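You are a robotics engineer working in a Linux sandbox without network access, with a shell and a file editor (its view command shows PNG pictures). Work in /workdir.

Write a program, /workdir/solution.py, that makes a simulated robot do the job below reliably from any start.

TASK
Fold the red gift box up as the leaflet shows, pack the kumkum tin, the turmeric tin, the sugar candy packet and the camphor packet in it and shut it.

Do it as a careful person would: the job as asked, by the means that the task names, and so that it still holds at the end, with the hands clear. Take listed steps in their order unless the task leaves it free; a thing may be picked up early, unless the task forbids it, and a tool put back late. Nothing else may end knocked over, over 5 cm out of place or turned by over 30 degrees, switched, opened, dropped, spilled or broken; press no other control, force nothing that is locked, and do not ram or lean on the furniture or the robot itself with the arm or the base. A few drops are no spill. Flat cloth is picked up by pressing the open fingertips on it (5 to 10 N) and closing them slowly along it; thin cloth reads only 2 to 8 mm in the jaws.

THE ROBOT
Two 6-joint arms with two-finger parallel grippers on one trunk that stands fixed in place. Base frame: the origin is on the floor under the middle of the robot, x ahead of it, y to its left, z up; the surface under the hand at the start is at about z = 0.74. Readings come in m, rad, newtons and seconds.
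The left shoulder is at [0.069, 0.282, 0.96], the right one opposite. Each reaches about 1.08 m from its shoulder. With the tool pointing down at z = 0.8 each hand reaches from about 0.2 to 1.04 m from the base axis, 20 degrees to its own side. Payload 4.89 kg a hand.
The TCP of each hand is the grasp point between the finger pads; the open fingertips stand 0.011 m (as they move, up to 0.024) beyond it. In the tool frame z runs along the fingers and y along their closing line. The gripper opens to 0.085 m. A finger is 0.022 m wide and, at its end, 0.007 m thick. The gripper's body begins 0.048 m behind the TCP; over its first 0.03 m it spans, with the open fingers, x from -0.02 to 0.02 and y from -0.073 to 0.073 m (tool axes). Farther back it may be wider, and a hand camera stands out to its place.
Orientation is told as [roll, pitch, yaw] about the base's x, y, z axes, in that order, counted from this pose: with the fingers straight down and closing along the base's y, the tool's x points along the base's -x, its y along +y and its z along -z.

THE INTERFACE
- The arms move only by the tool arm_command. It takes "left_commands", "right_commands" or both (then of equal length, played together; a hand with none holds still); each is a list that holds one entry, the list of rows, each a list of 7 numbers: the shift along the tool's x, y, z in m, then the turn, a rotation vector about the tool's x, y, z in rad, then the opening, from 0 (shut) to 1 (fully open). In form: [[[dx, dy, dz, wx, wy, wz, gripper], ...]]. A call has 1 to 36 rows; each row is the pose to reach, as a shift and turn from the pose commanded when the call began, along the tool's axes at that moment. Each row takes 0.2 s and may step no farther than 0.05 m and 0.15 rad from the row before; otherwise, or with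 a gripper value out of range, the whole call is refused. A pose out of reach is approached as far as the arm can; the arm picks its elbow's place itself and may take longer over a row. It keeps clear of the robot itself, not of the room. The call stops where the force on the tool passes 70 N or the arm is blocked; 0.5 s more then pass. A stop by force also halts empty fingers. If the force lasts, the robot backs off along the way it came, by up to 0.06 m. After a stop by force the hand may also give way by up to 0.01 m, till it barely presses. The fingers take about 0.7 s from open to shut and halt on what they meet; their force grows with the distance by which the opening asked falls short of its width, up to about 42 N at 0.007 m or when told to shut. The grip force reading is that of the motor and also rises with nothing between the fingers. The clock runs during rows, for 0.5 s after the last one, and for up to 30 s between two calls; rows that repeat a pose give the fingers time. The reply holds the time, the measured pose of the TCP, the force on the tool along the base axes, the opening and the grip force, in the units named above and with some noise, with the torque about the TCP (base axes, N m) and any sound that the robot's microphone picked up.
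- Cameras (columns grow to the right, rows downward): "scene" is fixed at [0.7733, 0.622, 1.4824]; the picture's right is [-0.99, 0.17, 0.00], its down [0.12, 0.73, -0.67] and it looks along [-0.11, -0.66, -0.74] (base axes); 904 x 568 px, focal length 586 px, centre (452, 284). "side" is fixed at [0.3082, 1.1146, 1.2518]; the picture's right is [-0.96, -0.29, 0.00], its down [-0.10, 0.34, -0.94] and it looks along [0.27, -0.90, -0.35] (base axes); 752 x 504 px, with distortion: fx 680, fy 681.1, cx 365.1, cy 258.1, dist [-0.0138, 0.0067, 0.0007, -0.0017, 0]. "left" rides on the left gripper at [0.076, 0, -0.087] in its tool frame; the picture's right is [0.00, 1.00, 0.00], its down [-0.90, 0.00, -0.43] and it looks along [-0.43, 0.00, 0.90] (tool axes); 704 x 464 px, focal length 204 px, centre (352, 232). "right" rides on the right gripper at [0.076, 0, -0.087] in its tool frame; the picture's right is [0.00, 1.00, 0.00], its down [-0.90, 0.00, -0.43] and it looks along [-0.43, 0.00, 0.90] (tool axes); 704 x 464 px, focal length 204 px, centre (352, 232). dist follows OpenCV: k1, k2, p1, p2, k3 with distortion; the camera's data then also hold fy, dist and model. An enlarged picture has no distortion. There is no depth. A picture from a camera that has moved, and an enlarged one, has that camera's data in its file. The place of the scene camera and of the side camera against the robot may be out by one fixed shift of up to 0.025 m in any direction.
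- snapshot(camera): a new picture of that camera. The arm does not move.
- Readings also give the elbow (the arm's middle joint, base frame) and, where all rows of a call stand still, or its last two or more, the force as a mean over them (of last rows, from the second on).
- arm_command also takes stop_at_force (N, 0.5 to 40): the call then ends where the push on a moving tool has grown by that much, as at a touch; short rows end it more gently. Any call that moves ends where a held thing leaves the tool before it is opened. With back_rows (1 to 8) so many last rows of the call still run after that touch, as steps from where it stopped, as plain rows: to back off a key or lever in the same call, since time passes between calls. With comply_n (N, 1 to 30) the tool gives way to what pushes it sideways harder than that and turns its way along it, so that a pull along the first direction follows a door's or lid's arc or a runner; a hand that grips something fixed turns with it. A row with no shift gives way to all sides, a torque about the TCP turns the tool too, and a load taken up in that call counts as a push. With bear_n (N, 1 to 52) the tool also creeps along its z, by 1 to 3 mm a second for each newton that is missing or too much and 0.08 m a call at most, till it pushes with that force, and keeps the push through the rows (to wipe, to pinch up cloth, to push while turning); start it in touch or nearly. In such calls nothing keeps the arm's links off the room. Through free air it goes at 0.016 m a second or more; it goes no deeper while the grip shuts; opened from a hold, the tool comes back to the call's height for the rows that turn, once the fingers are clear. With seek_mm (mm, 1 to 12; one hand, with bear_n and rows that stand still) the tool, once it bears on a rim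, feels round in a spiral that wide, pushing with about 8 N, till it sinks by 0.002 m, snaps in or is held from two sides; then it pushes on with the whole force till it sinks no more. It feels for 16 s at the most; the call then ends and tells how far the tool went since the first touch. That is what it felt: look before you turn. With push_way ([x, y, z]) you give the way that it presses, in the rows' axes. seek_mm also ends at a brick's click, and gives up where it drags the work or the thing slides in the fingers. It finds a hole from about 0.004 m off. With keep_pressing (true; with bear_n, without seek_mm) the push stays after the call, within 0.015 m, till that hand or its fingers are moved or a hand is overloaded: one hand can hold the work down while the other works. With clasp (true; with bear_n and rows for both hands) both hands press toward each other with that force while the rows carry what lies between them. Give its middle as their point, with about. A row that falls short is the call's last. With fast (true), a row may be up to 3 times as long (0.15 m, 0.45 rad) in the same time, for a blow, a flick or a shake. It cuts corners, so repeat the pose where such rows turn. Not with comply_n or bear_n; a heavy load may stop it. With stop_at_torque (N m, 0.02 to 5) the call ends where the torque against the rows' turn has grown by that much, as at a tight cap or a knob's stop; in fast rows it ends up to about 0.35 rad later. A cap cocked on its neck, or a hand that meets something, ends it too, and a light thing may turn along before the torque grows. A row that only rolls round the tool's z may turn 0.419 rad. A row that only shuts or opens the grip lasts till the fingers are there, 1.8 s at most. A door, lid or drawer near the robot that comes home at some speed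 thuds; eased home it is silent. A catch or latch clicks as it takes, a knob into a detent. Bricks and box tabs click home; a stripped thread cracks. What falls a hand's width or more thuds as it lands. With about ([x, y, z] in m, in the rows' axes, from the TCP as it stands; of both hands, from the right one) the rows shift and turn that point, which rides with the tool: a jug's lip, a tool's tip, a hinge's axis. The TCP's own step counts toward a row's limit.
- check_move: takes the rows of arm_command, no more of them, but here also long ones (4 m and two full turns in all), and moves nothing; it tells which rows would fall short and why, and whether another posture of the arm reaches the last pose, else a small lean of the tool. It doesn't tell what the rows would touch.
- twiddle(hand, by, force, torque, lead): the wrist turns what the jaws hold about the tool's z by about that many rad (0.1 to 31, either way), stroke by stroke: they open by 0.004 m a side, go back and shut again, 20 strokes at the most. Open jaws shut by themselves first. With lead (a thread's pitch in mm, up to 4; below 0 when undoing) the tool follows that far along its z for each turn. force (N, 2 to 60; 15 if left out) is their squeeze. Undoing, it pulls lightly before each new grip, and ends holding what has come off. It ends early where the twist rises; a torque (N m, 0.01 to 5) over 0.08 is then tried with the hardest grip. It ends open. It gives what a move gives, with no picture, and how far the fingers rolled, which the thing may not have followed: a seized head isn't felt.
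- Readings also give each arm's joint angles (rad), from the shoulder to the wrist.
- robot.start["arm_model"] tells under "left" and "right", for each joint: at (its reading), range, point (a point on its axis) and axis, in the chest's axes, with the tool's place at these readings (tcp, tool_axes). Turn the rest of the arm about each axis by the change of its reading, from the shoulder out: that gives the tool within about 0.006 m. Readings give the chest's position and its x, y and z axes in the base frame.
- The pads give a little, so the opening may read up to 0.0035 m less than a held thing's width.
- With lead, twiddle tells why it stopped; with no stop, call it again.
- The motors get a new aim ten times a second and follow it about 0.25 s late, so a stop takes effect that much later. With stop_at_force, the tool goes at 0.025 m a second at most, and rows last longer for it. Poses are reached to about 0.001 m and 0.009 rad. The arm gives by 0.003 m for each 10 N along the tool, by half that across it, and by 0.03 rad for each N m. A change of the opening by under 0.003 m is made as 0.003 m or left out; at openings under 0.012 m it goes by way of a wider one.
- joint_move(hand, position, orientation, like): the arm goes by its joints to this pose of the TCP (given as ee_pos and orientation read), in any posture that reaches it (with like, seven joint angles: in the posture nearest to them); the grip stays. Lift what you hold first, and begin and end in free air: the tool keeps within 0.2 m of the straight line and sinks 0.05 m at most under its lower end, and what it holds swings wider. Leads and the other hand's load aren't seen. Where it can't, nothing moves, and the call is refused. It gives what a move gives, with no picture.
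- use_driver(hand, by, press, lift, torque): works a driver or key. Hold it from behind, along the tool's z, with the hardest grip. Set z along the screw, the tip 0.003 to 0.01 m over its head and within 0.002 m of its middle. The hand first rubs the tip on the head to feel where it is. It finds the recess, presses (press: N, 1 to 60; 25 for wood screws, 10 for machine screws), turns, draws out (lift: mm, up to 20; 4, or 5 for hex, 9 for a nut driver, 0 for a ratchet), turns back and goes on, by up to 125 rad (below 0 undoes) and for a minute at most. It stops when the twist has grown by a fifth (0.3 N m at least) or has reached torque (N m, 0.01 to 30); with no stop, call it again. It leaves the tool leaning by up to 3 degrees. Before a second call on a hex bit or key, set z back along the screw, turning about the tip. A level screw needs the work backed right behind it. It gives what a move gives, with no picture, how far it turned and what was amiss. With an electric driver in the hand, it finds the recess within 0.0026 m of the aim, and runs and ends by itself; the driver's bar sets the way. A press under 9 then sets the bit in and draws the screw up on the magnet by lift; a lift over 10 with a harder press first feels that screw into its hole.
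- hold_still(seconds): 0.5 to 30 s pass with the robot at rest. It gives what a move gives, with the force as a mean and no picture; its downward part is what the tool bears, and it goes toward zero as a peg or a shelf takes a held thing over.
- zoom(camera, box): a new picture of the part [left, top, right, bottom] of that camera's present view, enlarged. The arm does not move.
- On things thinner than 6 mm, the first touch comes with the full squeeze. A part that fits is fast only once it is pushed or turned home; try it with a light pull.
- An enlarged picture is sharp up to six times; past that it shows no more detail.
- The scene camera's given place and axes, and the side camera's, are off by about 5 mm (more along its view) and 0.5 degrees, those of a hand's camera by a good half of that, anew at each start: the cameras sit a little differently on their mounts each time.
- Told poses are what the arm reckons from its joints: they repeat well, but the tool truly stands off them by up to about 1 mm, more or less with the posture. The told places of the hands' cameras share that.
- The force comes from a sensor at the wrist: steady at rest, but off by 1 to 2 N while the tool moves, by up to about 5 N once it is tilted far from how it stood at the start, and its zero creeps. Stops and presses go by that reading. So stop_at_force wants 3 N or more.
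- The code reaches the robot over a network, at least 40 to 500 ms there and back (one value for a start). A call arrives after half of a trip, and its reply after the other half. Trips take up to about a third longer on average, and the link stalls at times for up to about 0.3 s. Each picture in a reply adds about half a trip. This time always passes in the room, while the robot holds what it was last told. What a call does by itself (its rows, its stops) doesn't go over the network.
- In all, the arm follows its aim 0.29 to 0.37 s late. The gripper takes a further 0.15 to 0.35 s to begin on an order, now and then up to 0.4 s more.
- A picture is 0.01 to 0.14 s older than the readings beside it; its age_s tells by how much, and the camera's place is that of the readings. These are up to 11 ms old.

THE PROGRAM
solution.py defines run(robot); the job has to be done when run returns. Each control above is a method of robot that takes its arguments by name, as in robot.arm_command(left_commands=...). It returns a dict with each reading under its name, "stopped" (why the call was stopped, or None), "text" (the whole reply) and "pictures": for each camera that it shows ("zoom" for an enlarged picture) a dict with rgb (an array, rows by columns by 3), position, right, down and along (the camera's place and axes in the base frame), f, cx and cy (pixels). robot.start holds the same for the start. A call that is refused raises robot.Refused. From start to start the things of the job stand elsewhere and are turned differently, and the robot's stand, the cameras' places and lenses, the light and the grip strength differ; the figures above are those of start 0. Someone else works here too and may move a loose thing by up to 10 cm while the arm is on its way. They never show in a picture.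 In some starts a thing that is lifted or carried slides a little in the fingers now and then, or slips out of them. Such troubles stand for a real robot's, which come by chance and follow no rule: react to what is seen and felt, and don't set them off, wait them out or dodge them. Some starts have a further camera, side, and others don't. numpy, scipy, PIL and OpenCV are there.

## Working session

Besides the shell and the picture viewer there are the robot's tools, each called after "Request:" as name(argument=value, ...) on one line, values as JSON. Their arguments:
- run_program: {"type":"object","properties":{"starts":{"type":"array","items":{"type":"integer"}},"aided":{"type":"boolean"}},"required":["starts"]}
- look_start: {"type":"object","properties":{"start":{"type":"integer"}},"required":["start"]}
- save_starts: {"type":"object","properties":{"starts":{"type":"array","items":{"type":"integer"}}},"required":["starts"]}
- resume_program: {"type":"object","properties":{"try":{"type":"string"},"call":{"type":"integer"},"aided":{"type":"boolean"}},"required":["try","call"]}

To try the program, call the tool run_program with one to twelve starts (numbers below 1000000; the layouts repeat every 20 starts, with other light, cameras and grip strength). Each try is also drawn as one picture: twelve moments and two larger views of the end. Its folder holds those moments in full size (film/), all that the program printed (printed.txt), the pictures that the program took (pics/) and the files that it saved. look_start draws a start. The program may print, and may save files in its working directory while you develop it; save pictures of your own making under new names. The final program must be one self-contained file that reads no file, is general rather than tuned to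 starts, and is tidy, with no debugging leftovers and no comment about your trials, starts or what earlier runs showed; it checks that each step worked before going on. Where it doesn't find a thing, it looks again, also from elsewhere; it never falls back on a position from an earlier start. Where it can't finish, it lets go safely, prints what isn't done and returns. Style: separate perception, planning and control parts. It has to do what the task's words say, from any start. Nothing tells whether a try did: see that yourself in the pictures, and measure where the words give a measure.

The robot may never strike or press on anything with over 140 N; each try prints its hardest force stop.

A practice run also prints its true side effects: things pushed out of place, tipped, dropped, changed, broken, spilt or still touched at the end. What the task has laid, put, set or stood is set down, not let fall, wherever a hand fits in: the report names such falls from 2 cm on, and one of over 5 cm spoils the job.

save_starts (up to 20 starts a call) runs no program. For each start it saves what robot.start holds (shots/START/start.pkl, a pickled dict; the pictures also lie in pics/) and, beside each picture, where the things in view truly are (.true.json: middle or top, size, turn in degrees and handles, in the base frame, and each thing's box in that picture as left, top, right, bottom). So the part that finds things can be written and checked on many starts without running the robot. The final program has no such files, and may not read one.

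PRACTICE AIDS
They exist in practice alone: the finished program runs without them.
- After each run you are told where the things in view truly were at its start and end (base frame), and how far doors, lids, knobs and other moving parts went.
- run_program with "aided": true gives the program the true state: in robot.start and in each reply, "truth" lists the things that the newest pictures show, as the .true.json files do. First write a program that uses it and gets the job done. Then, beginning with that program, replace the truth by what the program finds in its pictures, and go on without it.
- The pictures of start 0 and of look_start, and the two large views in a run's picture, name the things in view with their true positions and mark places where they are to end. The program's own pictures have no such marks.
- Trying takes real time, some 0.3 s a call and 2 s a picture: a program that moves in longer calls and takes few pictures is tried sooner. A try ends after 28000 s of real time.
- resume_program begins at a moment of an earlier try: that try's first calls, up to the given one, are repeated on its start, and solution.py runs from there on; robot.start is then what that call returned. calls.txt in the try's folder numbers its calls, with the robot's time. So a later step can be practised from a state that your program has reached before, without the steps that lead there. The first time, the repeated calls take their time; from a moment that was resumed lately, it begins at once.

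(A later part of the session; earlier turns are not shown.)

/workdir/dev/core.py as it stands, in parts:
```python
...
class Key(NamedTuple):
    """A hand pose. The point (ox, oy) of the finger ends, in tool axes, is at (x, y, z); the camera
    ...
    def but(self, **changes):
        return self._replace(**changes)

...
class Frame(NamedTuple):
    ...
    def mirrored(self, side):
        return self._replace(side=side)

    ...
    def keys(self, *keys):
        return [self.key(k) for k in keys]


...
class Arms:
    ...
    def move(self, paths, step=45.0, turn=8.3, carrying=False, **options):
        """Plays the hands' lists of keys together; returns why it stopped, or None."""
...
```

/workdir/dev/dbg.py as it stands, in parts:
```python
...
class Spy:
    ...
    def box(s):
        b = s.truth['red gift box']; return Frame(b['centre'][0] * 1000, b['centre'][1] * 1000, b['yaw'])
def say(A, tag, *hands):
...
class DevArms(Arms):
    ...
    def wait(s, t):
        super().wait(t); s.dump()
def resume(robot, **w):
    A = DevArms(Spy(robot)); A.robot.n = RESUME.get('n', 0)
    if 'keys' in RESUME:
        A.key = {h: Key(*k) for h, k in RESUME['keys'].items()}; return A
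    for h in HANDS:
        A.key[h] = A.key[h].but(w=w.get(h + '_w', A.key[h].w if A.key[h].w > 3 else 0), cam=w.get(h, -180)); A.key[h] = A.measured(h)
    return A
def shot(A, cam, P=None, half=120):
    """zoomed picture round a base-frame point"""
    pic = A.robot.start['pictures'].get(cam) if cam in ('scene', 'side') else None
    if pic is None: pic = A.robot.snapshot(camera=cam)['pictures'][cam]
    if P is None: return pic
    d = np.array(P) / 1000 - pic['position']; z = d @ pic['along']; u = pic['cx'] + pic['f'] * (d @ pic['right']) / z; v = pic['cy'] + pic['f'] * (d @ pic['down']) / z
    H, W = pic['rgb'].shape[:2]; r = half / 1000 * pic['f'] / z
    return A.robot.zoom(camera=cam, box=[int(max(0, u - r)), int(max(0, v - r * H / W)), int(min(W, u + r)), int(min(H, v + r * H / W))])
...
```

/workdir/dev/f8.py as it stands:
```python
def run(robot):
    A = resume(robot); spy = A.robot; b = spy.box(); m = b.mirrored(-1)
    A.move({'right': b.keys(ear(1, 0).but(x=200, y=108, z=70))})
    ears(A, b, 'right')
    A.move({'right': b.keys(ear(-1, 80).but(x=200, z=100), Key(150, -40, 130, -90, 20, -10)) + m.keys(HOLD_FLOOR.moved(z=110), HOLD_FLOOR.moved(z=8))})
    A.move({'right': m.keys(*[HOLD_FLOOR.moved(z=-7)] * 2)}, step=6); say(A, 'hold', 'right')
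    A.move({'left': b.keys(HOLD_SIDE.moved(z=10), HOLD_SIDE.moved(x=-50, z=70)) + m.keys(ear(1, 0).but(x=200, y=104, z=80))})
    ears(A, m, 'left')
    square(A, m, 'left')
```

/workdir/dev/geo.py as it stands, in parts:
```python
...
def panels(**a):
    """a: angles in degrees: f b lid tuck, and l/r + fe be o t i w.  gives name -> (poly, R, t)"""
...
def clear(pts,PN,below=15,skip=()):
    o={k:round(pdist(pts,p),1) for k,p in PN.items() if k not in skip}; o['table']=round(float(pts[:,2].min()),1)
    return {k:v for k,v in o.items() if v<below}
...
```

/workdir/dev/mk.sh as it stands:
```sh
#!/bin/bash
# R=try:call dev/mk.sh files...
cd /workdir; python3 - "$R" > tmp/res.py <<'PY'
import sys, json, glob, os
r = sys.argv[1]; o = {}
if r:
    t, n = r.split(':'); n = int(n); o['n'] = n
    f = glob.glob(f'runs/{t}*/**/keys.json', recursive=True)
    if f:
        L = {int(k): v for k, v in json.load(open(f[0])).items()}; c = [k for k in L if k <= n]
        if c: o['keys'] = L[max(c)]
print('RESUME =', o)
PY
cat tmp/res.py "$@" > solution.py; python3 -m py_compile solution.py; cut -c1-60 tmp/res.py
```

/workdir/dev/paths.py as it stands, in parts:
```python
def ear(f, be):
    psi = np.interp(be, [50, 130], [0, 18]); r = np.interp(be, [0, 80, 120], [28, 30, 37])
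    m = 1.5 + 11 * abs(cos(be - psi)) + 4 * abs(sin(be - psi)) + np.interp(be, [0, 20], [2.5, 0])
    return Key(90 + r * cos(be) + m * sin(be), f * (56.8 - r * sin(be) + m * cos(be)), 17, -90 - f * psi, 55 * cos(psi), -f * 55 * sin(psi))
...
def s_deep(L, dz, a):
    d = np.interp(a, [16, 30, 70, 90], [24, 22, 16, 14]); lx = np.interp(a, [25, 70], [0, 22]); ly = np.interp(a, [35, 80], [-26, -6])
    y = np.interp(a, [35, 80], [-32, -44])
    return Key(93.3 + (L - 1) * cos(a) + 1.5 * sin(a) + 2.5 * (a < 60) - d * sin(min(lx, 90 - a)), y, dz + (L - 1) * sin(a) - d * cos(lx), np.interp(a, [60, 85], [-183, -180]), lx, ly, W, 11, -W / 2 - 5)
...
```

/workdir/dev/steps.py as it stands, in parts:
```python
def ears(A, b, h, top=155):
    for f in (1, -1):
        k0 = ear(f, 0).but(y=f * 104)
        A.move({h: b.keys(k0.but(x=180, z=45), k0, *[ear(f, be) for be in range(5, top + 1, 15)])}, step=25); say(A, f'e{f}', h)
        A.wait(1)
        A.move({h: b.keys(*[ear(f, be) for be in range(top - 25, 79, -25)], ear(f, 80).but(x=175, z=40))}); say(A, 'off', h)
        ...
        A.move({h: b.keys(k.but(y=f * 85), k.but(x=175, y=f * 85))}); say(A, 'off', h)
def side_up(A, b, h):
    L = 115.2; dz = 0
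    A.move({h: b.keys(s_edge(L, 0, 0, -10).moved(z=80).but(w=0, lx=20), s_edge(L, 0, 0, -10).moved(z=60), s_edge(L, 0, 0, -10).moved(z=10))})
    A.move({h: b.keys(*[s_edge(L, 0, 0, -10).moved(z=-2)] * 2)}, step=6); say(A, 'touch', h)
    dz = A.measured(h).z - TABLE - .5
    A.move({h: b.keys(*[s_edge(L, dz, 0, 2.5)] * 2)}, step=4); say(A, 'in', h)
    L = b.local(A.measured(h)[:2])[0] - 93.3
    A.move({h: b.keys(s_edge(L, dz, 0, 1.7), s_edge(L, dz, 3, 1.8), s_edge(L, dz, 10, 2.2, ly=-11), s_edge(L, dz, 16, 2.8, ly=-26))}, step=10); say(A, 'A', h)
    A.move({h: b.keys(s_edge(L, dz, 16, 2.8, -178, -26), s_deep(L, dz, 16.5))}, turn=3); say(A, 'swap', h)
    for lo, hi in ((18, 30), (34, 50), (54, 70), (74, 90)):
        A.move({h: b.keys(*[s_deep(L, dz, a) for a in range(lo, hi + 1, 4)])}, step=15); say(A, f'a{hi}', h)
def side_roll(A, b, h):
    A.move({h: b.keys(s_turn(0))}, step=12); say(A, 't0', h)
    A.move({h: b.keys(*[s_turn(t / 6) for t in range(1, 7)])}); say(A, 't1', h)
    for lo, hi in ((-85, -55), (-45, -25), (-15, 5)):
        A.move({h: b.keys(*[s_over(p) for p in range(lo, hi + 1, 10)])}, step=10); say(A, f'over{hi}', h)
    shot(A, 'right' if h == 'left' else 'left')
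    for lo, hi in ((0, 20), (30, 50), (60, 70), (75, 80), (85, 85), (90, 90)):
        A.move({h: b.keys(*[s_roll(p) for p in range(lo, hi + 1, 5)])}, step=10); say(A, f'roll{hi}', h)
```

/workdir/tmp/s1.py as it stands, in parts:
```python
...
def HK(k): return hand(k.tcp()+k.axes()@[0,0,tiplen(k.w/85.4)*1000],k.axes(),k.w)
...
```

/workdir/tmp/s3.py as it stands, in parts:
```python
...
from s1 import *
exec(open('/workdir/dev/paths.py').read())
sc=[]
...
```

View /workdir/tmp/g.png

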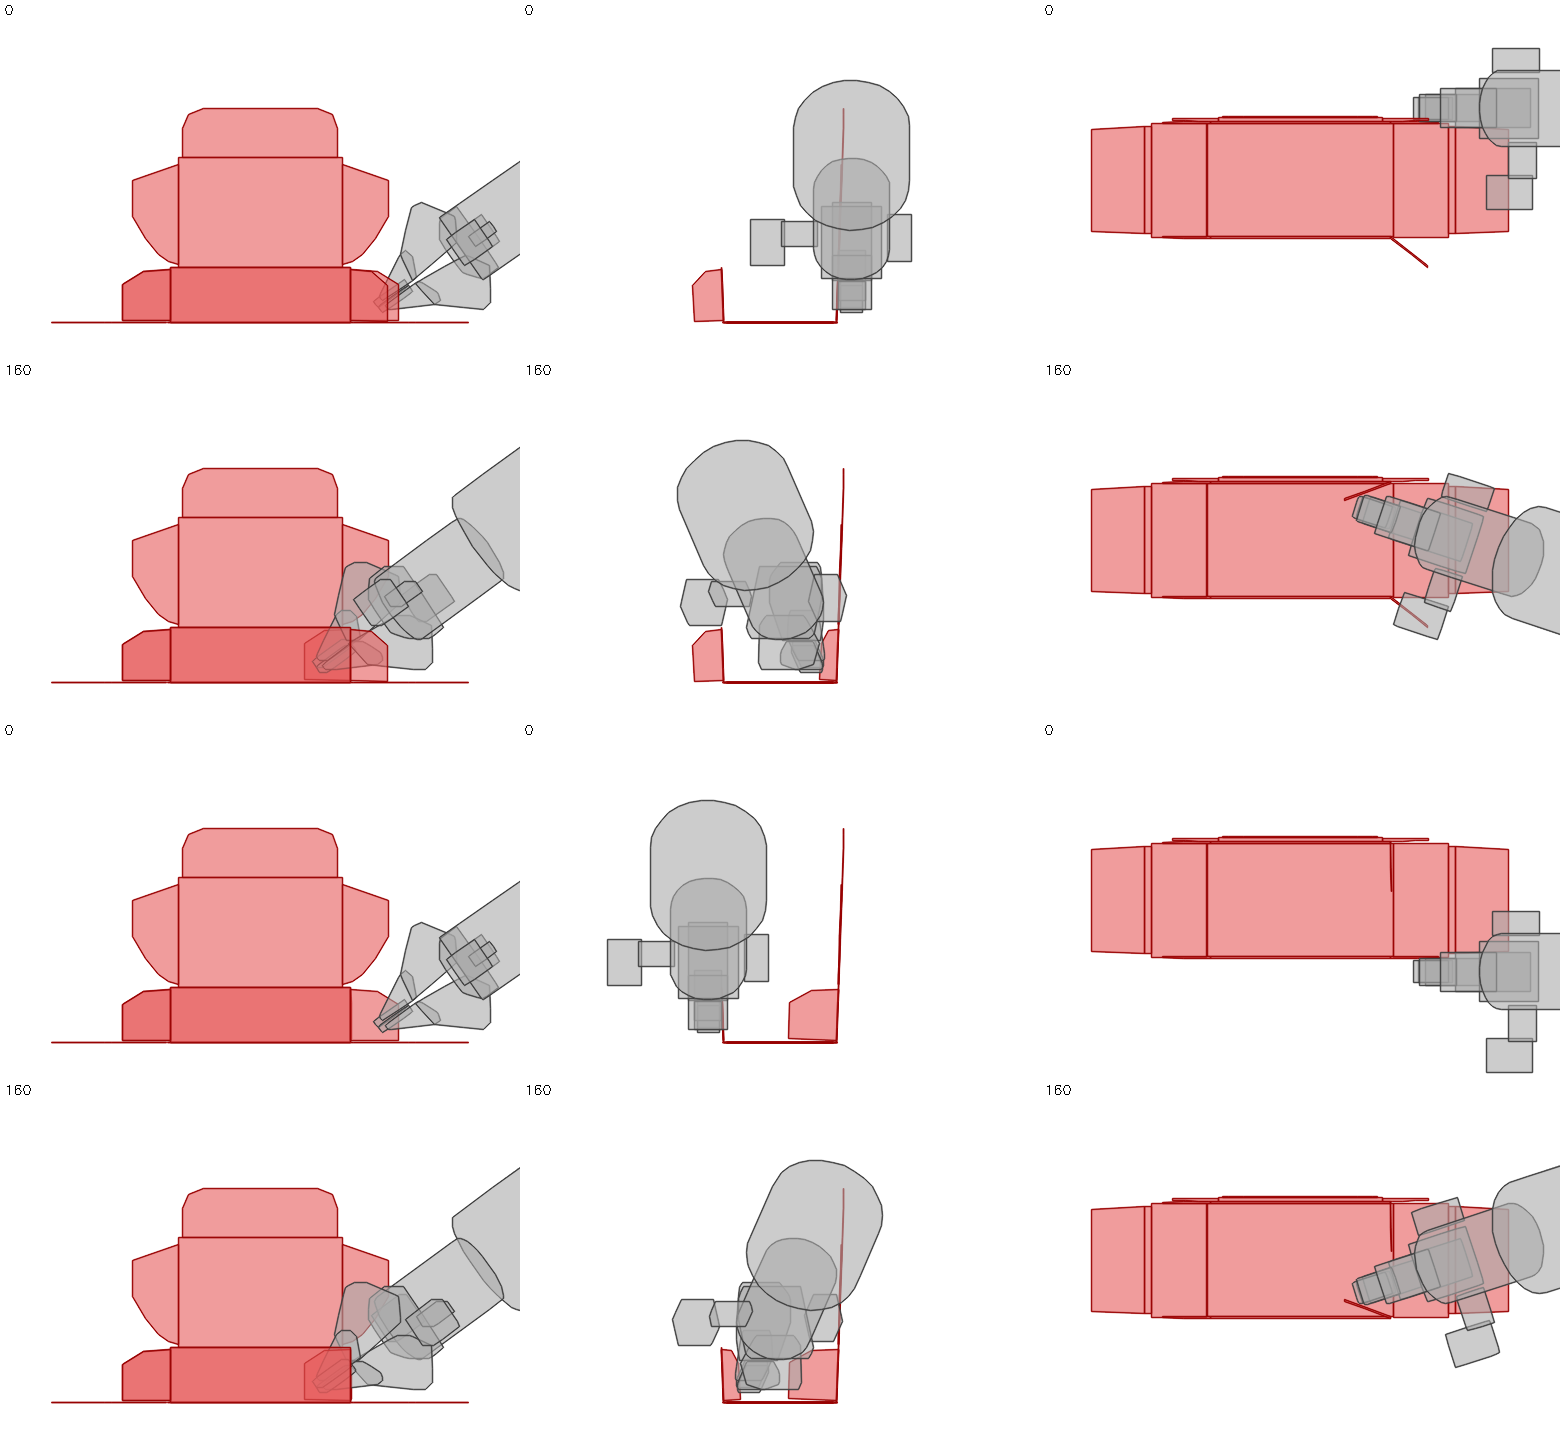

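```bash
cd /workdir && python3 - <<'EOF'
s=open('dev/paths.py').read()
s=s.replace("psi = np.interp(be, [50, 130], [0, 18]);","psi = np.interp(be, [50, 140], [0, 15 + 3 * f]);")
open('dev/paths.py','w').write(s)
s=open('dev/steps.py').read()
s='''def ears(A, b, h, top=158):
    for f in (-1, 1):
        k0 = ear(f, 0).but(y=f * 116)
        A.move({h: b.keys(k0.but(x=175, z=30), k0, k0)})
        A.move({h: b.keys(ear(f, 0), ear(f, 20))}, step=15); say(A, f'e{f} 20', h)
        A.move({h: b.keys(*[ear(f, be) for be in np.linspace(35, top, 9)])}, step=25); say(A, f'e{f}', h)
        A.wait(1)
        A.move({h: b.keys(*[ear(f, be) for be in (130, 105, 80)], ear(f, 80).but(x=175, z=30))}); say(A, 'off', h)
def square(A, b, h):
    for f in (1, -1):
        k = Key(70, f * 67.5, 36, -90 + f * 10, 54, f * 10)
        A.move({h: b.keys(k.but(x=175, y=f * 95), k.but(y=f * 95), k, k)}); say(A, f'sq{f}', h)
        A.move({h: b.keys(k.but(y=f * 90), k.but(x=175, y=f * 90))}); say(A, 'off', h)
'''+s[s.index('def side_up'):]
open('dev/steps.py','w').write(s)
s=open('dev/f8.py').read()
s=s.replace("ear(1, 0).but(x=200, y=108, z=70)","ear(1, 0).but(x=200, y=60, z=70)").replace("ear(-1, 80).but(x=200, z=100)","ear(1, 80).but(x=200, z=100)").replace("ear(1, 0).but(x=200, y=104, z=80)","ear(-1, 0).but(x=200, y=-80, z=70)")
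open('dev/f8.py','w').write(s)
EOF
cat > tmp/s4.py <<'EOF'
import sys; sys.path.insert(0,'/workdir/tmp')
from s1 import *
for f in (1,-1):
  for y in (67,68,69,70,72):
    k = Key(70, f * y, 36, -90 + f * 10, 54, f * 10); print(f,y,clear(HK(k),panels(f=92,b=92,rbe=88,rfe=88),below=10))
EOF
python3 tmp/s4.py; R=031:35 dev/mk.sh dev/core.py dev/dbg.py dev/paths.py dev/steps.py dev/f8.py
```

```text
1 67 {'b': -1.5, 'lid': -0.9, 'rbe': 1.5, 'rw': -1.5}
1 68 {'b': -1.2, 'lid': 0.1, 'rbe': 2.5, 'rw': -1.5}
1 69 {'b': -0.2, 'lid': 1.1, 'rbe': 3.5, 'rw': -0.7}
1 70 {'b': 0.8, 'lid': 2.1, 'rbe': 4.5, 'rw': 0.3}
1 72 {'b': 2.8, 'lid': 4.1, 'rbe': 6.5, 'rw': 2.3}
-1 67 {'f': -1.5, 'rfe': 1.5}
-1 68 {'f': -1.2, 'rfe': 2.5}
-1 69 {'f': -0.2, 'rfe': 3.5}
-1 70 {'f': 0.8, 'rfe': 4.5}
-1 72 {'f': 2.8, 'rfe': 6.5}
RESUME = {'n': 35, 'keys': {'left': [504.12625392126796, 121
```

```bash
cd /workdir && sed -i 's/k = Key(70, f \* 67.5, 36, -90 + f \* 10, 54, f \* 10)/k = Key(70, f * 68, 36, -87 + f * 13, 53, 3 + f * 13)/' dev/steps.py && R=031:35 dev/mk.sh dev/core.py dev/dbg.py dev/paths.py dev/steps.py dev/f8.py
```

```text
RESUME = {'n': 35, 'keys': {'left': [504.12625392126796, 121
```

Request:
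resume_program(try="031_start19", call=35, aided=true)

```text
start 19: the program ran to its end; ended at 150 s after 28 calls; force stops 0; side effects: gift box is still touched; picture: runs/033_start19/film.png
truly, at the start (base frame, m): red gift box middle [0.545, -0.045, 0.741], turned -82.0 degrees; kumkum tin middle [0.494, 0.258, 0.752], turned -173.0 degrees; red gift box inside top [0.549, -0.044, 0.743], turned -82.0 degrees; turmeric tin middle [0.793, 0.18, 0.752], turned -133.0 degrees; sugar candy packet middle [0.529, -0.378, 0.752], turned -49.0 degrees; camphor packet middle [0.72, -0.213, 0.751], turned 140.0 degrees; red gift box right inner wall middle [0.571, -0.225, 0.741], turned to 0.0 degrees (shut 90.0, open 0.0); red gift box right wall top middle [0.567, -0.195, 0.741], turned to 0.0 degrees (shut 90.0, open 0.0); red gift box right outer wall middle [0.562, -0.165, 0.741], turned to -0.0 degrees (shut 90.0, open 0.0); red gift box right front ear middle [0.48, -0.17, 0.741], turned to -0.0 degrees (shut 90.0, open 0.0); red gift box right back ear middle [0.643, -0.147, 0.741], turned to 0.0 degrees (shut 90.0, open 0.0); red gift box left inner wall middle [0.52, 0.135, 0.741], turned to 0.0 degrees (shut 90.0, open 0.0); red gift box front wall middle [0.462, -0.057, 0.741], turned to 0.0 degrees (shut 90.0, open 0.0); red gift box left back ear middle [0.611, 0.08, 0.741], turned to 0.0 degrees (shut 90.0, open 0.0); red gift box left lid wing middle [0.697, 0.08, 0.741], turned to 0.0 degrees (shut 90.0, open 0.0); red gift box left wall top middle [0.524, 0.105, 0.741], turned to 0.0 degrees (shut 90.0, open 0.0)
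truly, at the end (base frame, m): red gift box middle [0.524, -0.017, 0.741], turned -88.0 degrees; kumkum tin middle [0.494, 0.263, 0.752], turned -173.0 degrees; red gift box inside top [0.528, -0.017, 0.743], turned -88.0 degrees; turmeric tin middle [0.793, 0.18, 0.752], turned -133.0 degrees; sugar candy packet middle [0.529, -0.378, 0.752], turned -49.0 degrees; camphor packet middle [0.72, -0.213, 0.751], turned 140.0 degrees; red gift box right front ear middle [0.495, -0.109, 0.768], turned to 87.2 degrees (shut 90.0, open 0.0); red gift box right back ear middle [0.558, -0.108, 0.767], turned to 86.2 degrees (shut 90.0, open 0.0); red gift box front wall middle [0.467, -0.019, 0.769], turned to 90.2 degrees (shut 90.0, open 0.0); red gift box back wall middle [0.579, -0.015, 0.769], turned to 92.4 degrees (shut 90.0, open 0.0); red gift box right outer wall middle [0.528, -0.138, 0.741], turned to 0.0 degrees (shut 90.0, open 0.0); red gift box left inner wall middle [0.517, 0.165, 0.742], turned to -0.0 degrees (shut 90.0, open 0.0); red gift box lid middle [0.575, -0.015, 0.851], turned to 0.3 degrees (shut 90.0, open 0.0); red gift box left wall top middle [0.518, 0.135, 0.742], turned to 1.0 degrees (shut 90.0, open 0.0); red gift box right wall top middle [0.529, -0.169, 0.742], turned to 0.1 degrees (shut 90.0, open 0.0); red gift box right lid wing middle [0.579, -0.117, 0.853], turned to 0.0 degrees (shut 90.0, open 0.0)
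truly, parts that move: red gift box right inner wall turns from 90 (shut) to 0 (open) degrees: 0 at the start, 0 to 0 on the way, 0 at the end; red gift box right wall top turns from 90 (shut) to 0 (open) degrees: 0 at the start, 0 to 0.2 on the way, 0.1 at the end; red gift box right outer wall turns from 90 (shut) to 0 (open) degrees: -0 at the start, -0 to -0 on the way, 0 at the end; red gift box right front ear turns from 90 (shut) to 0 (open) degrees: -0 at the start, -37.4 to 157 on the way, 87.2 at the end; red gift box right back ear turns from 90 (shut) to 0 (open) degrees: 0 at the start, -28.2 to 155.4 on the way, 86.2 at the end; red gift box left inner wall turns from 90 (shut) to 0 (open) degrees: 0 at the start, 0 to 0 on the way, -0 at the end; red gift box front wall turns from 90 (shut) to 0 (open) degrees: 0 at the start, 0 to 92.8 on the way, 90.2 at the end; red gift box left back ear turns from 90 (shut) to 0 (open) degrees: 0 at the start, -28.2 to 153.1 on the way, 85 at the end
[38] 89s e-1 20 r:[121.  -59.9  16.7] e0.6/0.2 F[-2.5 -1.7 -1.1] w0 box([0.523, -0.017, 0.742], -88.0, 0) lt=1 lfe=-37 lbe=-28 rbe=-28 f=93 b=92 rfe=16
[39] 92s e-1 r:[ 60.2 -30.9  16.8] e0.4/0.1 F[-1.   0.4 -0.3] w0 f=87 rfe=157
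[41] 96s off r:[174.5 -29.   29.7] e0.7/0.3 F[-2.2 -0.5 -0.7] w0 rfe=87
[43] 100s e1 20 r:[121.   59.4  17.2] e0.4/0.2 F[-2.4  0.7 -0.7] w0 rbe=18
[44] 103s e1 r:[60.  31.1 17.2] e0.5/0.2 F[-0.3 -1.7 -1.2] w0 rbe=155 b=85
[46] 108s off r:[174.1  28.8  29.6] e1.0/0.3 F[-2.3 -0.4 -0.9] w0 rbe=86
[48] 116s hold r:[46.9 -4.5  4. ] e8.1/0.2 F[ 0.9 -3.9 19.6] w0 box([0.523, -0.017, 0.741], -88.0, 0) 
[51] 122s e-1 20 l:[-121.2  -59.7   16.3] e0.8/0.3 F[-0.4 -1.1  0.9] w0 lfe=18
[52] 125s e-1 l:[-60.7 -31.6  15.9] e1.2/0.4 F[-1.6  0.8  0.9] w0 lfe=158 f=88
[54] 129s off l:[-174.6  -28.8   29.5] e0.7/0.4 F[-0.2  0.1  1.4] w0 lfe=88 f=87
[56] 133s e1 20 l:[-121.5   58.4   16.2] e0.8/0.2 F[-0.3  1.7  1. ] w0 box([0.524, -0.017, 0.741], -88.0, 0) lbe=23
[57] 136s e1 l:[-60.4  30.3  16.3] e0.7/0.3 F[-1.8 -1.3  2.3] w0 lbe=153
[59] 140s off l:[-175.4   27.3   29.4] e0.8/0.2 F[-0.2 -0.2  0.8] w0 lbe=85
[60] 143s sq1 l:[-69.4  67.3  35.7] e0.7/0.4 F[-0.   2.5  0.6] w0 b=92
[61] 145s off l:[-174.7   88.1   35.6] e1.0/0.3 F[-0.1 -0.3  0.5] w0 
[62] 148s sq-1 l:[-69.1 -69.4  35. ] e1.4/0.2 F[-0.6 -0.9  1.9] w0 f=90
[63] 150s off l:[-174.7  -92.2   35.5] e1.3/0.2 F[-1.  -0.1  1.1] w0
```

```bash
cd /workdir && python3 - <<'EOF'
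s=open('dev/steps.py').read()
s=s.replace("""    for lo, hi in ((18, 30), (34, 50), (54, 70), (74, 90)):
        A.move({h: b.keys(*[s_deep(L, dz, a) for a in range(lo, hi + 1, 4)])}, step=15); say(A, f'a{hi}', h)""","""    A.move({h: b.keys(*[s_deep(L, dz, a) for a in range(18, 91, 6)])}, step=15); say(A, 'a90', h)""")
s=s.replace("    shot(A, 'right' if h == 'left' else 'left')\n","")
open('dev/steps.py','w').write(s)
open('dev/f9.py','w').write('''def run(robot):
    A = resume(robot); spy = A.robot; b = spy.box(); m = b.mirrored(-1)
    A.move({'left': m.keys(Key(200, -60, 90, -110, 35, -10))})
    side_up(A, m, 'left'); side_roll(A, m, 'left')
    shot(A, 'left')
''')
EOF
R=033:63 dev/mk.sh dev/core.py dev/dbg.py dev/paths.py dev/steps.py dev/f9.py
```

```text
RESUME = {'n': 63, 'keys': {'left': [426.9474136453437, 154.
```

Request:
resume_program(try="033_start19", call=63, aided=true)

```text
start 19: the program ran to its end; ended at 195 s after 20 calls; force stops 0; side effects: gift box is still touched; gift box left side is still touched; gift box left inner is still touched; picture: runs/034_start19/film.png
truly, at the start (base frame, m): red gift box middle [0.545, -0.045, 0.741], turned -82.0 degrees; kumkum tin middle [0.494, 0.258, 0.752], turned -173.0 degrees; red gift box inside top [0.549, -0.044, 0.743], turned -82.0 degrees; turmeric tin middle [0.793, 0.18, 0.752], turned -133.0 degrees; sugar candy packet middle [0.529, -0.378, 0.752], turned -49.0 degrees; camphor packet middle [0.72, -0.213, 0.751], turned 140.0 degrees; red gift box right inner wall middle [0.571, -0.225, 0.741], turned to 0.0 degrees (shut 90.0, open 0.0); red gift box right wall top middle [0.567, -0.195, 0.741], turned to 0.0 degrees (shut 90.0, open 0.0);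 red gift box right outer wall middle [0.562, -0.165, 0.741], turned to -0.0 degrees (shut 90.0, open 0.0); red gift box right front ear middle [0.48, -0.17, 0.741], turned to -0.0 degrees (shut 90.0, open 0.0); red gift box right back ear middle [0.643, -0.147, 0.741], turned to 0.0 degrees (shut 90.0, open 0.0); red gift box left inner wall middle [0.52, 0.135, 0.741], turned to 0.0 degrees (shut 90.0, open 0.0); red gift box front wall middle [0.462, -0.057, 0.741], turned to 0.0 degrees (shut 90.0, open 0.0); red gift box left back ear middle [0.611, 0.08, 0.741], turned to 0.0 degrees (shut 90.0, open 0.0); red gift box left lid wing middle [0.697, 0.08, 0.741], turned to 0.0 degrees (shut 90.0, open 0.0); red gift box left wall top middle [0.524, 0.105, 0.741], turned to 0.0 degrees (shut 90.0, open 0.0)
truly, at the end (base frame, m): red gift box middle [0.524, -0.017, 0.741], turned -88.0 degrees; kumkum tin middle [0.494, 0.263, 0.752], turned -173.0 degrees; red gift box inside top [0.528, -0.017, 0.743], turned -88.0 degrees; turmeric tin middle [0.793, 0.18, 0.752], turned -133.0 degrees; sugar candy packet middle [0.529, -0.378, 0.752], turned -49.0 degrees; camphor packet middle [0.72, -0.213, 0.751], turned 140.0 degrees; red gift box left inner wall middle [0.521, 0.067, 0.772], turned to 103.3 degrees (shut 90.0, open 0.0); red gift box left wall top middle [0.521, 0.073, 0.798], turned to 70.9 degrees (shut 90.0, open 0.0); red gift box left outer wall middle [0.521, 0.076, 0.769], turned to 89.4 degrees (shut 90.0, open 0.0); red gift box left front ear middle [0.49, 0.072, 0.768], turned to 89.4 degrees (shut 90.0, open 0.0); red gift box left back ear middle [0.553, 0.074, 0.768], turned to 89.4 degrees (shut 90.0, open 0.0); red gift box right front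 ear middle [0.496, -0.109, 0.768], turned to 87.1 degrees (shut 90.0, open 0.0); red gift box right back ear middle [0.559, -0.108, 0.768], turned to 86.1 degrees (shut 90.0, open 0.0); red gift box front wall middle [0.468, -0.019, 0.769], turned to 90.2 degrees (shut 90.0, open 0.0); red gift box back wall middle [0.581, -0.015, 0.769], turned to 89.4 degrees (shut 90.0, open 0.0); red gift box right outer wall middle [0.528, -0.138, 0.742], turned to 0.0 degrees (shut 90.0, open 0.0)
truly, parts that move: red gift box right inner wall turns from 90 (shut) to 0 (open) degrees: 0 at the start, 0 to 0 on the way, 0 at the end; red gift box right wall top turns from 90 (shut) to 0 (open) degrees: 0 at the start, 0 to 0.2 on the way, 0.1 at the end; red gift box right outer wall turns from 90 (shut) to 0 (open) degrees: -0 at the start, -0 to -0 on the way, 0 at the end; red gift box right front ear turns from 90 (shut) to 0 (open) degrees: -0 at the start, -37.4 to 157 on the way, 87.1 at the end; red gift box right back ear turns from 90 (shut) to 0 (open) degrees: 0 at the start, -28.2 to 155.4 on the way, 86.1 at the end; red gift box left inner wall turns from 90 (shut) to 0 (open) degrees: 0 at the start, 0 to 103.3 on the way, 103.3 at the end; red gift box front wall turns from 90 (shut) to 0 (open) degrees: 0 at the start, 0 to 92.8 on the way, 90.2 at the end; red gift box left back ear turns from 90 (shut) to 0 (open) degrees: 0 at the start, -28.2 to 153.1 on the way, 89.4 at the end
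[66] 158s touch l:[-218.3   16.3    0.9] e2.9/0.1 F[-0.8 -0.6  9.3] w44 box([0.524, -0.017, 0.741], -88.0, 0) rfe=87 rbe=86 f=90 b=92 lt=1 lfe=88
[67] 160s in l:[-207.7   16.4    1.1] e1.9/0.3 F[-5.4  0.6  5.1] w44 
[68] 163s A l:[-202.8   16.2   30.7] e1.8/0.7 F[-6.1  0.2  1.6] w44 li=8 lt=9 lo=7
[69] 165s swap l:[-205.   -32.1    7.7] e1.0/0.2 F[-0.5 -1.6  0. ] w44 li=7 lt=7 lo=9
[70] 169s a90 l:[-94.5 -44.3 100. ] e1.0/0.5 F[-1.2 -0.4  0.2] w44 b=89 lfe=89 lo=85
[71] 170s t0 l:[-105.6    2.1   93.6] e0.5/0.3 F[-1.2  0.2  1. ] w44 li=4 lt=5 lo=87
[72] 175s t1 l:[-98.6  -4.   93.2] e1.0/0.3 F[-0.9 -0.1  1. ] w53 li=3 lt=4 lo=88
[73] 177s over-55 l:[-67.   -4.1  93.2] e0.6/0.3 F[-2.3  0.6  1.9] w53 li=13 lt=25 lo=90 lbe=90
[74] 178s over-25 l:[-51.9  -4.1  76.6] e0.3/0.2 F[-2.   0.1  2.4] w53 lt=56
[75] 180s over5 l:[-46.7  -4.3  54.7] e0.4/0.2 F[-0.7  0.9  2.3] w53 li=10 lt=89
[76] 182s roll20 l:[-48.4  -4.1  44.6] e0.5/0.3 F[-0.5  0.6  2.9] w50 lt=99
STOP 77 stopped in row 5 (left hand): the held thing left the tool; the commanded pose is now the measured one
[78] 186s roll50 l:[-58.8  -4.1  27.1] e0.7/0.2 F[1.3 1.1 1.5] w36 li=40
[79] 189s roll70 l:[-70.4  -3.7  20.4] e1.7/0.4 F[2.8 1.  3.6] w24 li=58
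[80] 191s roll80 l:[-75.2  -3.6  20.2] e4.5/1.1 F[6.5 0.3 5.8] w23 li=63 lt=97 lo=89
[81] 193s roll85 l:[-77.2  -3.6  20.1] e5.9/1.8 F[10.5 -1.   8.8] w22 li=65 lt=96
[82] 194s roll90 l:[-80.4  -3.7  20.5] e6.7/2.0 F[11.3 -1.9 10.2] w20 li=80 lt=85
```

```bash
cd /workdir && tail -32 runs/034_start19/texts.txt | cut -c1-400 && cat > dev/f10.py <<'EOF'
def run(robot):
    A = resume(robot); spy = A.robot; b = spy.box(); m = b.mirrored(-1); h = 'left'
    A.wait(1); say(A, 'wait', h); print(A.reply['left_gripper_force'])
    k = Key(90, -4, 15.5, -90, 0, -6, 0)
    A.move({h: m.keys(k, k)}); say(A, 'shut', h); print(A.reply['left_gripper_force'])
    A.wait(1); say(A, 'wait', h)
    shot(A, 'left')
    A.move({h: m.keys(k.but(w=30), k.but(w=30))}); say(A, 'open', h)
    A.move({h: m.keys(k.but(w=30, z=100))}); say(A, 'up', h)
    shot(A, 'left')
EOF
R=034:82 dev/mk.sh dev/core.py dev/dbg.py dev/paths.py dev/steps.py dev/f10.py
```

```text
right_force: [0.1, 4.3, 20.4]
right_ft_torque: [-0.16, -0.02, 0.02]
right_grip_width: 0.0
right_gripper_force: 34.6
right_joint angles: [0.386, 0.55, 0.0, 2.061, 2.808, 1.454, -1.21]
right_elbow: [0.2629, -0.3303, 1.3231]
left joints allow a turn about the tool's z of: [3.491, -2.443]
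chest position: [-0.0002, -0.0, 0.96]
chest axes: [[1.0, 0.0, 0.0005], [0.0, 1.0, 0.0001], [-0.0005, -0.0001, 1.0]]
--- 82 arm_command
time_s: 194.1
left_ee_pos: [0.5148, 0.069, 0.7834]
left_orientation: [-0.035, -0.105, 0.044]
left_force: [-1.5, -11.4, 10.2]
left_ft_torque: [-0.65, 0.1, 0.1]
left_grip_width: 0.0196
left_gripper_force: 30.1
left_joint angles: [0.429, 0.506, 0.0, 2.014, 2.63, 1.587, 0.469]
left_elbow: [0.2451, 0.3278, 1.332]
right_ee_pos: [0.5232, -0.0569, 0.7693]
right_orientation: [-0.15, -0.177, 1.621]
right_force: [-0.4, 3.9, 21.3]
right_ft_torque: [-0.16, -0.04, 0.01]
right_grip_width: 0.0
right_gripper_force: 35.0
right_joint angles: [0.386, 0.55, 0.0, 2.061, 2.812, 1.456, -1.21]
right_elbow: [0.2631, -0.3301, 1.322]
left joints allow a turn about the tool's z of: [3.491, -2.443]
chest position: [-0.0003, 0.0001, 0.96]
chest axes: [[1.0, 0.0, 0.0006], [0.0, 1.0, 0.0], [-0.0006, 0.0, 1.0]]
--- 83 snapshot
taken
RESUME = {'n': 82, 'keys': {'left': [517.0394694218812, 67.7
```

Request:
resume_program(try="034_start19", call=82, aided=true)

```text
start 19: the program ran to its end; ended at 206 s after 7 calls; force stops 0; side effects: gift box is still touched; picture: runs/035_start19/film.png
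truly, at the start (base frame, m): red gift box middle [0.545, -0.045, 0.741], turned -82.0 degrees; kumkum tin middle [0.494, 0.258, 0.752], turned -173.0 degrees; red gift box inside top [0.549, -0.044, 0.743], turned -82.0 degrees; turmeric tin middle [0.793, 0.18, 0.752], turned -133.0 degrees; sugar candy packet middle [0.529, -0.378, 0.752], turned -49.0 degrees; camphor packet middle [0.72, -0.213, 0.751], turned 140.0 degrees; red gift box right inner wall middle [0.571, -0.225, 0.741], turned to 0.0 degrees (shut 90.0, open 0.0); red gift box right wall top middle [0.567, -0.195, 0.741], turned to 0.0 degrees (shut 90.0, open 0.0); red gift box right outer wall middle [0.562, -0.165, 0.741], turned to -0.0 degrees (shut 90.0, open 0.0); red gift box right front ear middle [0.48, -0.17, 0.741], turned to -0.0 degrees (shut 90.0, open 0.0); red gift box right back ear middle [0.643, -0.147, 0.741], turned to 0.0 degrees (shut 90.0, open 0.0); red gift box left inner wall middle [0.52, 0.135, 0.741], turned to 0.0 degrees (shut 90.0, open 0.0); red gift box front wall middle [0.462, -0.057, 0.741], turned to 0.0 degrees (shut 90.0, open 0.0); red gift box left back ear middle [0.611, 0.08, 0.741], turned to 0.0 degrees (shut 90.0, open 0.0); red gift box left lid wing middle [0.697, 0.08, 0.741], turned to 0.0 degrees (shut 90.0, open 0.0); red gift box left wall top middle [0.524, 0.105, 0.741], turned to 0.0 degrees (shut 90.0, open 0.0)
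truly, at the end (base frame, m): red gift box middle [0.524, -0.017, 0.741], turned -88.0 degrees; kumkum tin middle [0.494, 0.263, 0.752], turned -173.0 degrees; red gift box inside top [0.528, -0.017, 0.743], turned -88.0 degrees; turmeric tin middle [0.793, 0.18, 0.752], turned -133.0 degrees; sugar candy packet middle [0.529, -0.378, 0.752], turned -49.0 degrees; camphor packet middle [0.72, -0.213, 0.751], turned 140.0 degrees; red gift box right front ear middle [0.496, -0.109, 0.768], turned to 87.1 degrees (shut 90.0, open 0.0); red gift box right back ear middle [0.559, -0.108, 0.768], turned to 86.1 degrees (shut 90.0, open 0.0); red gift box left wall top middle [0.521, 0.073, 0.797], turned to 77.4 degrees (shut 90.0, open 0.0); red gift box left lid wing middle [0.578, 0.087, 0.853], turned to 0.0 degrees (shut 90.0, open 0.0); red gift box front wall middle [0.468, -0.019, 0.769], turned to 90.2 degrees (shut 90.0, open 0.0); red gift box back wall middle [0.581, -0.015, 0.769], turned to 89.4 degrees (shut 90.0, open 0.0); red gift box right outer wall middle [0.528, -0.138, 0.742], turned to 0.0 degrees (shut 90.0, open 0.0); red gift box left inner wall middle [0.521, 0.069, 0.771], turned to 101.7 degrees (shut 90.0, open 0.0); red gift box left outer wall middle [0.521, 0.076, 0.769], turned to 89.6 degrees (shut 90.0, open 0.0); red gift box left front ear middle [0.489, 0.072, 0.768], turned to 89.5 degrees (shut 90.0, open 0.0)
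truly, parts that move: red gift box right inner wall turns from 90 (shut) to 0 (open) degrees: 0 at the start, 0 to 0 on the way, 0 at the end; red gift box right wall top turns from 90 (shut) to 0 (open) degrees: 0 at the start, 0 to 0.1 on the way, 0.1 at the end; red gift box right outer wall turns from 90 (shut) to 0 (open) degrees: -0 at the start, -0 to -0 on the way, 0 at the end; red gift box right front ear turns from 90 (shut) to 0 (open) degrees: -0 at the start, -0 to 87.2 on the way, 87.1 at the end; red gift box right back ear turns from 90 (shut) to 0 (open) degrees: 0 at the start, 0 to 86.2 on the way, 86.1 at the end; red gift box left inner wall turns from 90 (shut) to 0 (open) degrees: 0 at the start, 0 to 109.4 on the way, 101.7 at the end; red gift box front wall turns from 90 (shut) to 0 (open) degrees: 0 at the start, 0 to 90.2 on the way, 90.2 at the end; red gift box left back ear turns from 90 (shut) to 0 (open) degrees: 0 at the start, 0 to 90 on the way, 89.5 at the end
[83] 196s wait l:[-84.5  -3.7  19.5] e4.0/0.5 F[ 3.5 -0.7 11.3] w10 box([0.524, -0.017, 0.741], -88.0, 0) li=109 lt=69 lo=90 lfe=90 lbe=90 rfe=87 rbe=86 f=90 b=89
6.7
[84] 198s shut l:[-89.8  -3.7  19.4] e3.9/0.2 F[0.7 0.4 7.2] w9 lt=71
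37.7
[85] 200s wait l:[-89.8  -3.7  19.3] e3.8/0.2 F[ 0.3 -0.3  9.5] w9 
[87] 204s open l:[-90.   -4.1  15. ] e0.5/0.3 F[-0.  -0.4  0.2] w30 li=102 lt=77
[88] 205s up l:[-90.1  -4.1 100.1] e0.2/0.2 F[-0.2  0.  -0.6] w30
```

```bash
cd /workdir && cat runs/03[45]_start19/texts.txt | cut -d: -f1 | sort | uniq -c | sort -rn | grep -v -- '---' | head -40; python3 -c "
import cv2,glob,numpy as np
f=sorted(glob.glob('runs/035_start19/pics/*.png')); I=[cv2.imread(x) for x in f]
cv2.imwrite('tmp/a.png',np.hstack(I[-2:]))"
```

```text
     24 time_s
     24 right_orientation
     24 right_joint angles
     24 right_gripper_force
     24 right_grip_width
     24 right_ft_torque
     24 right_force
     24 right_elbow
     24 right_ee_pos
     24 left_orientation
     24 left_joint angles
     24 left_gripper_force
     24 left_grip_width
     24 left_ft_torque
     24 left_force
     24 left_elbow
     24 left_ee_pos
     24 chest position
     24 chest axes
     22 left joints allow a turn about the tool's z of
      3 taken
      2 right_mean force
      2 left_mean force
      1 stopped in row 5 (left hand)
      1 right joints allow a turn about the tool's z of
```

View /workdir/tmp/a.png

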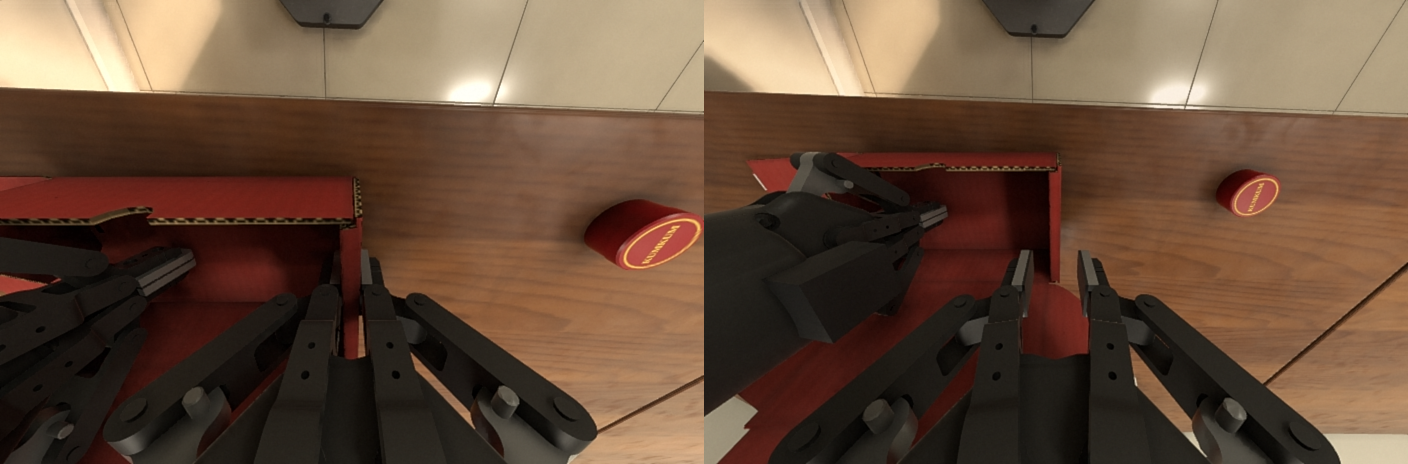

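```bash
cd /workdir && cat > dev/f10.py <<'EOF'
def run(robot):
    A = resume(robot); spy = A.robot; b = spy.box(); m = b.mirrored(-1); h = 'left'
    k = Key(88, -4, 59, -90, 0, -6, 0)
    A.move({h: m.keys(k.but(z=100), k.but(z=70), k.but(z=64))}); say(A, 'over', h)
    for z in (57, 54, 51, 48):
        A.move({h: m.keys(k.but(z=z), k.but(z=z))}); say(A, f'z{z}', h)
    print([k for k in A.reply if not k.startswith(('left', 'right'))])
    A.move({h: m.keys(k.but(z=64), k.but(z=100))}); say(A, 'up', h)
    A.wait(1); say(A, 'wait', h)
EOF
R=035:88 dev/mk.sh dev/core.py dev/dbg.py dev/paths.py dev/steps.py dev/f10.py
```

```text
RESUME = {'n': 88, 'keys': {'left': [516.8614819886985, 72.8
```

Request:
resume_program(try="035_start19", call=88, aided=true)

```text
start 19: the program ran to its end; ended at 216 s after 7 calls; force stops 0; side effects: gift box is still touched; picture: runs/036_start19/film.png
truly, at the start (base frame, m): red gift box middle [0.545, -0.045, 0.741], turned -82.0 degrees; kumkum tin middle [0.494, 0.258, 0.752], turned -173.0 degrees; red gift box inside top [0.549, -0.044, 0.743], turned -82.0 degrees; turmeric tin middle [0.793, 0.18, 0.752], turned -133.0 degrees; sugar candy packet middle [0.529, -0.378, 0.752], turned -49.0 degrees; camphor packet middle [0.72, -0.213, 0.751], turned 140.0 degrees; red gift box right inner wall middle [0.571, -0.225, 0.741], turned to 0.0 degrees (shut 90.0, open 0.0); red gift box right wall top middle [0.567, -0.195, 0.741], turned to 0.0 degrees (shut 90.0, open 0.0); red gift box right outer wall middle [0.562, -0.165, 0.741], turned to -0.0 degrees (shut 90.0, open 0.0); red gift box right front ear middle [0.48, -0.17, 0.741], turned to -0.0 degrees (shut 90.0, open 0.0);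 red gift box right back ear middle [0.643, -0.147, 0.741], turned to 0.0 degrees (shut 90.0, open 0.0); red gift box left inner wall middle [0.52, 0.135, 0.741], turned to 0.0 degrees (shut 90.0, open 0.0); red gift box front wall middle [0.462, -0.057, 0.741], turned to 0.0 degrees (shut 90.0, open 0.0); red gift box left back ear middle [0.611, 0.08, 0.741], turned to 0.0 degrees (shut 90.0, open 0.0); red gift box left lid wing middle [0.697, 0.08, 0.741], turned to 0.0 degrees (shut 90.0, open 0.0); red gift box left wall top middle [0.524, 0.105, 0.741], turned to 0.0 degrees (shut 90.0, open 0.0)
truly, at the end (base frame, m): red gift box middle [0.524, -0.017, 0.741], turned -88.0 degrees; kumkum tin middle [0.494, 0.263, 0.752], turned -173.0 degrees; red gift box inside top [0.528, -0.017, 0.743], turned -88.0 degrees; turmeric tin middle [0.793, 0.18, 0.752], turned -133.0 degrees; sugar candy packet middle [0.529, -0.378, 0.752], turned -49.0 degrees; camphor packet middle [0.72, -0.213, 0.751], turned 140.0 degrees; red gift box right front ear middle [0.496, -0.109, 0.768], turned to 87.1 degrees (shut 90.0, open 0.0); red gift box right back ear middle [0.559, -0.108, 0.768], turned to 86.1 degrees (shut 90.0, open 0.0); red gift box left lid wing middle [0.578, 0.087, 0.853], turned to 0.0 degrees (shut 90.0, open 0.0); red gift box left wall top middle [0.521, 0.073, 0.796], turned to 93.7 degrees (shut 90.0, open 0.0); red gift box front wall middle [0.468, -0.019, 0.769], turned to 90.1 degrees (shut 90.0, open 0.0); red gift box back wall middle [0.581, -0.015, 0.769], turned to 89.4 degrees (shut 90.0, open 0.0); red gift box right outer wall middle [0.528, -0.138, 0.742], turned to 0.0 degrees (shut 90.0, open 0.0); red gift box left outer wall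 middle [0.521, 0.076, 0.769], turned to 89.5 degrees (shut 90.0, open 0.0); red gift box left inner wall middle [0.521, 0.069, 0.769], turned to 85.6 degrees (shut 90.0, open 0.0); red gift box left back ear middle [0.553, 0.074, 0.768], turned to 89.5 degrees (shut 90.0, open 0.0)
truly, parts that move: red gift box right inner wall turns from 90 (shut) to 0 (open) degrees: 0 at the start, 0 to 0 on the way, 0 at the end; red gift box right wall top turns from 90 (shut) to 0 (open) degrees: 0 at the start, 0 to 0 on the way, 0 at the end; red gift box right outer wall turns from 90 (shut) to 0 (open) degrees: -0 at the start, -0 to -0 on the way, 0 at the end; red gift box right front ear turns from 90 (shut) to 0 (open) degrees: -0 at the start, -0 to 87.1 on the way, 87.1 at the end; red gift box right back ear turns from 90 (shut) to 0 (open) degrees: 0 at the start, 0 to 86.1 on the way, 86.1 at the end; red gift box left inner wall turns from 90 (shut) to 0 (open) degrees: 0 at the start, 0 to 109.4 on the way, 85.6 at the end; red gift box front wall turns from 90 (shut) to 0 (open) degrees: 0 at the start, 0 to 90.2 on the way, 90.1 at the end; red gift box left back ear turns from 90 (shut) to 0 (open) degrees: 0 at the start, 0 to 89.5 on the way, 89.5 at the end
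[89] 207s over l:[-88.4  -4.4  64. ] e0.6/0.2 F[-0.4  0.2  0.1] w0 box([0.524, -0.017, 0.741], -88.0, 0) rfe=87 rbe=86 lt=78 f=90 b=89 li=102 lo=90
  SOUND 90 heard: click, click
[90] 208s z57 l:[-87.5  -3.7  60.4] e3.5/0.2 F[-0.5 -1.9  8.3] w0 lt=82 li=97
[91] 210s z54 l:[-87.5  -3.7  60.3] e6.3/0.3 F[ 1.5 -2.4 15.4] w0 
[92] 211s z51 l:[-87.3  -3.8  59.5] e8.5/0.2 F[ 0.6 -3.5 19.9] w0 lt=89 li=92
[93] 213s z48 l:[-87.1  -3.7  59. ] e11.0/0.3 F[ 0.7 -4.1 26.4] w0 lt=95 li=86
['stopped', 'text', 'time_s', 'chest position', 'chest axes', 'truth', 'pictures']
[94] 214s up l:[-88.6  -4.2  99.8] e0.7/0.2 F[-0.2 -0.3 -0.5] w0 lt=94
[95] 216s wait l:[-88.6  -4.2  99.9] e0.7/0.2 F[-0.1 -0.1 -0.4] w0
```

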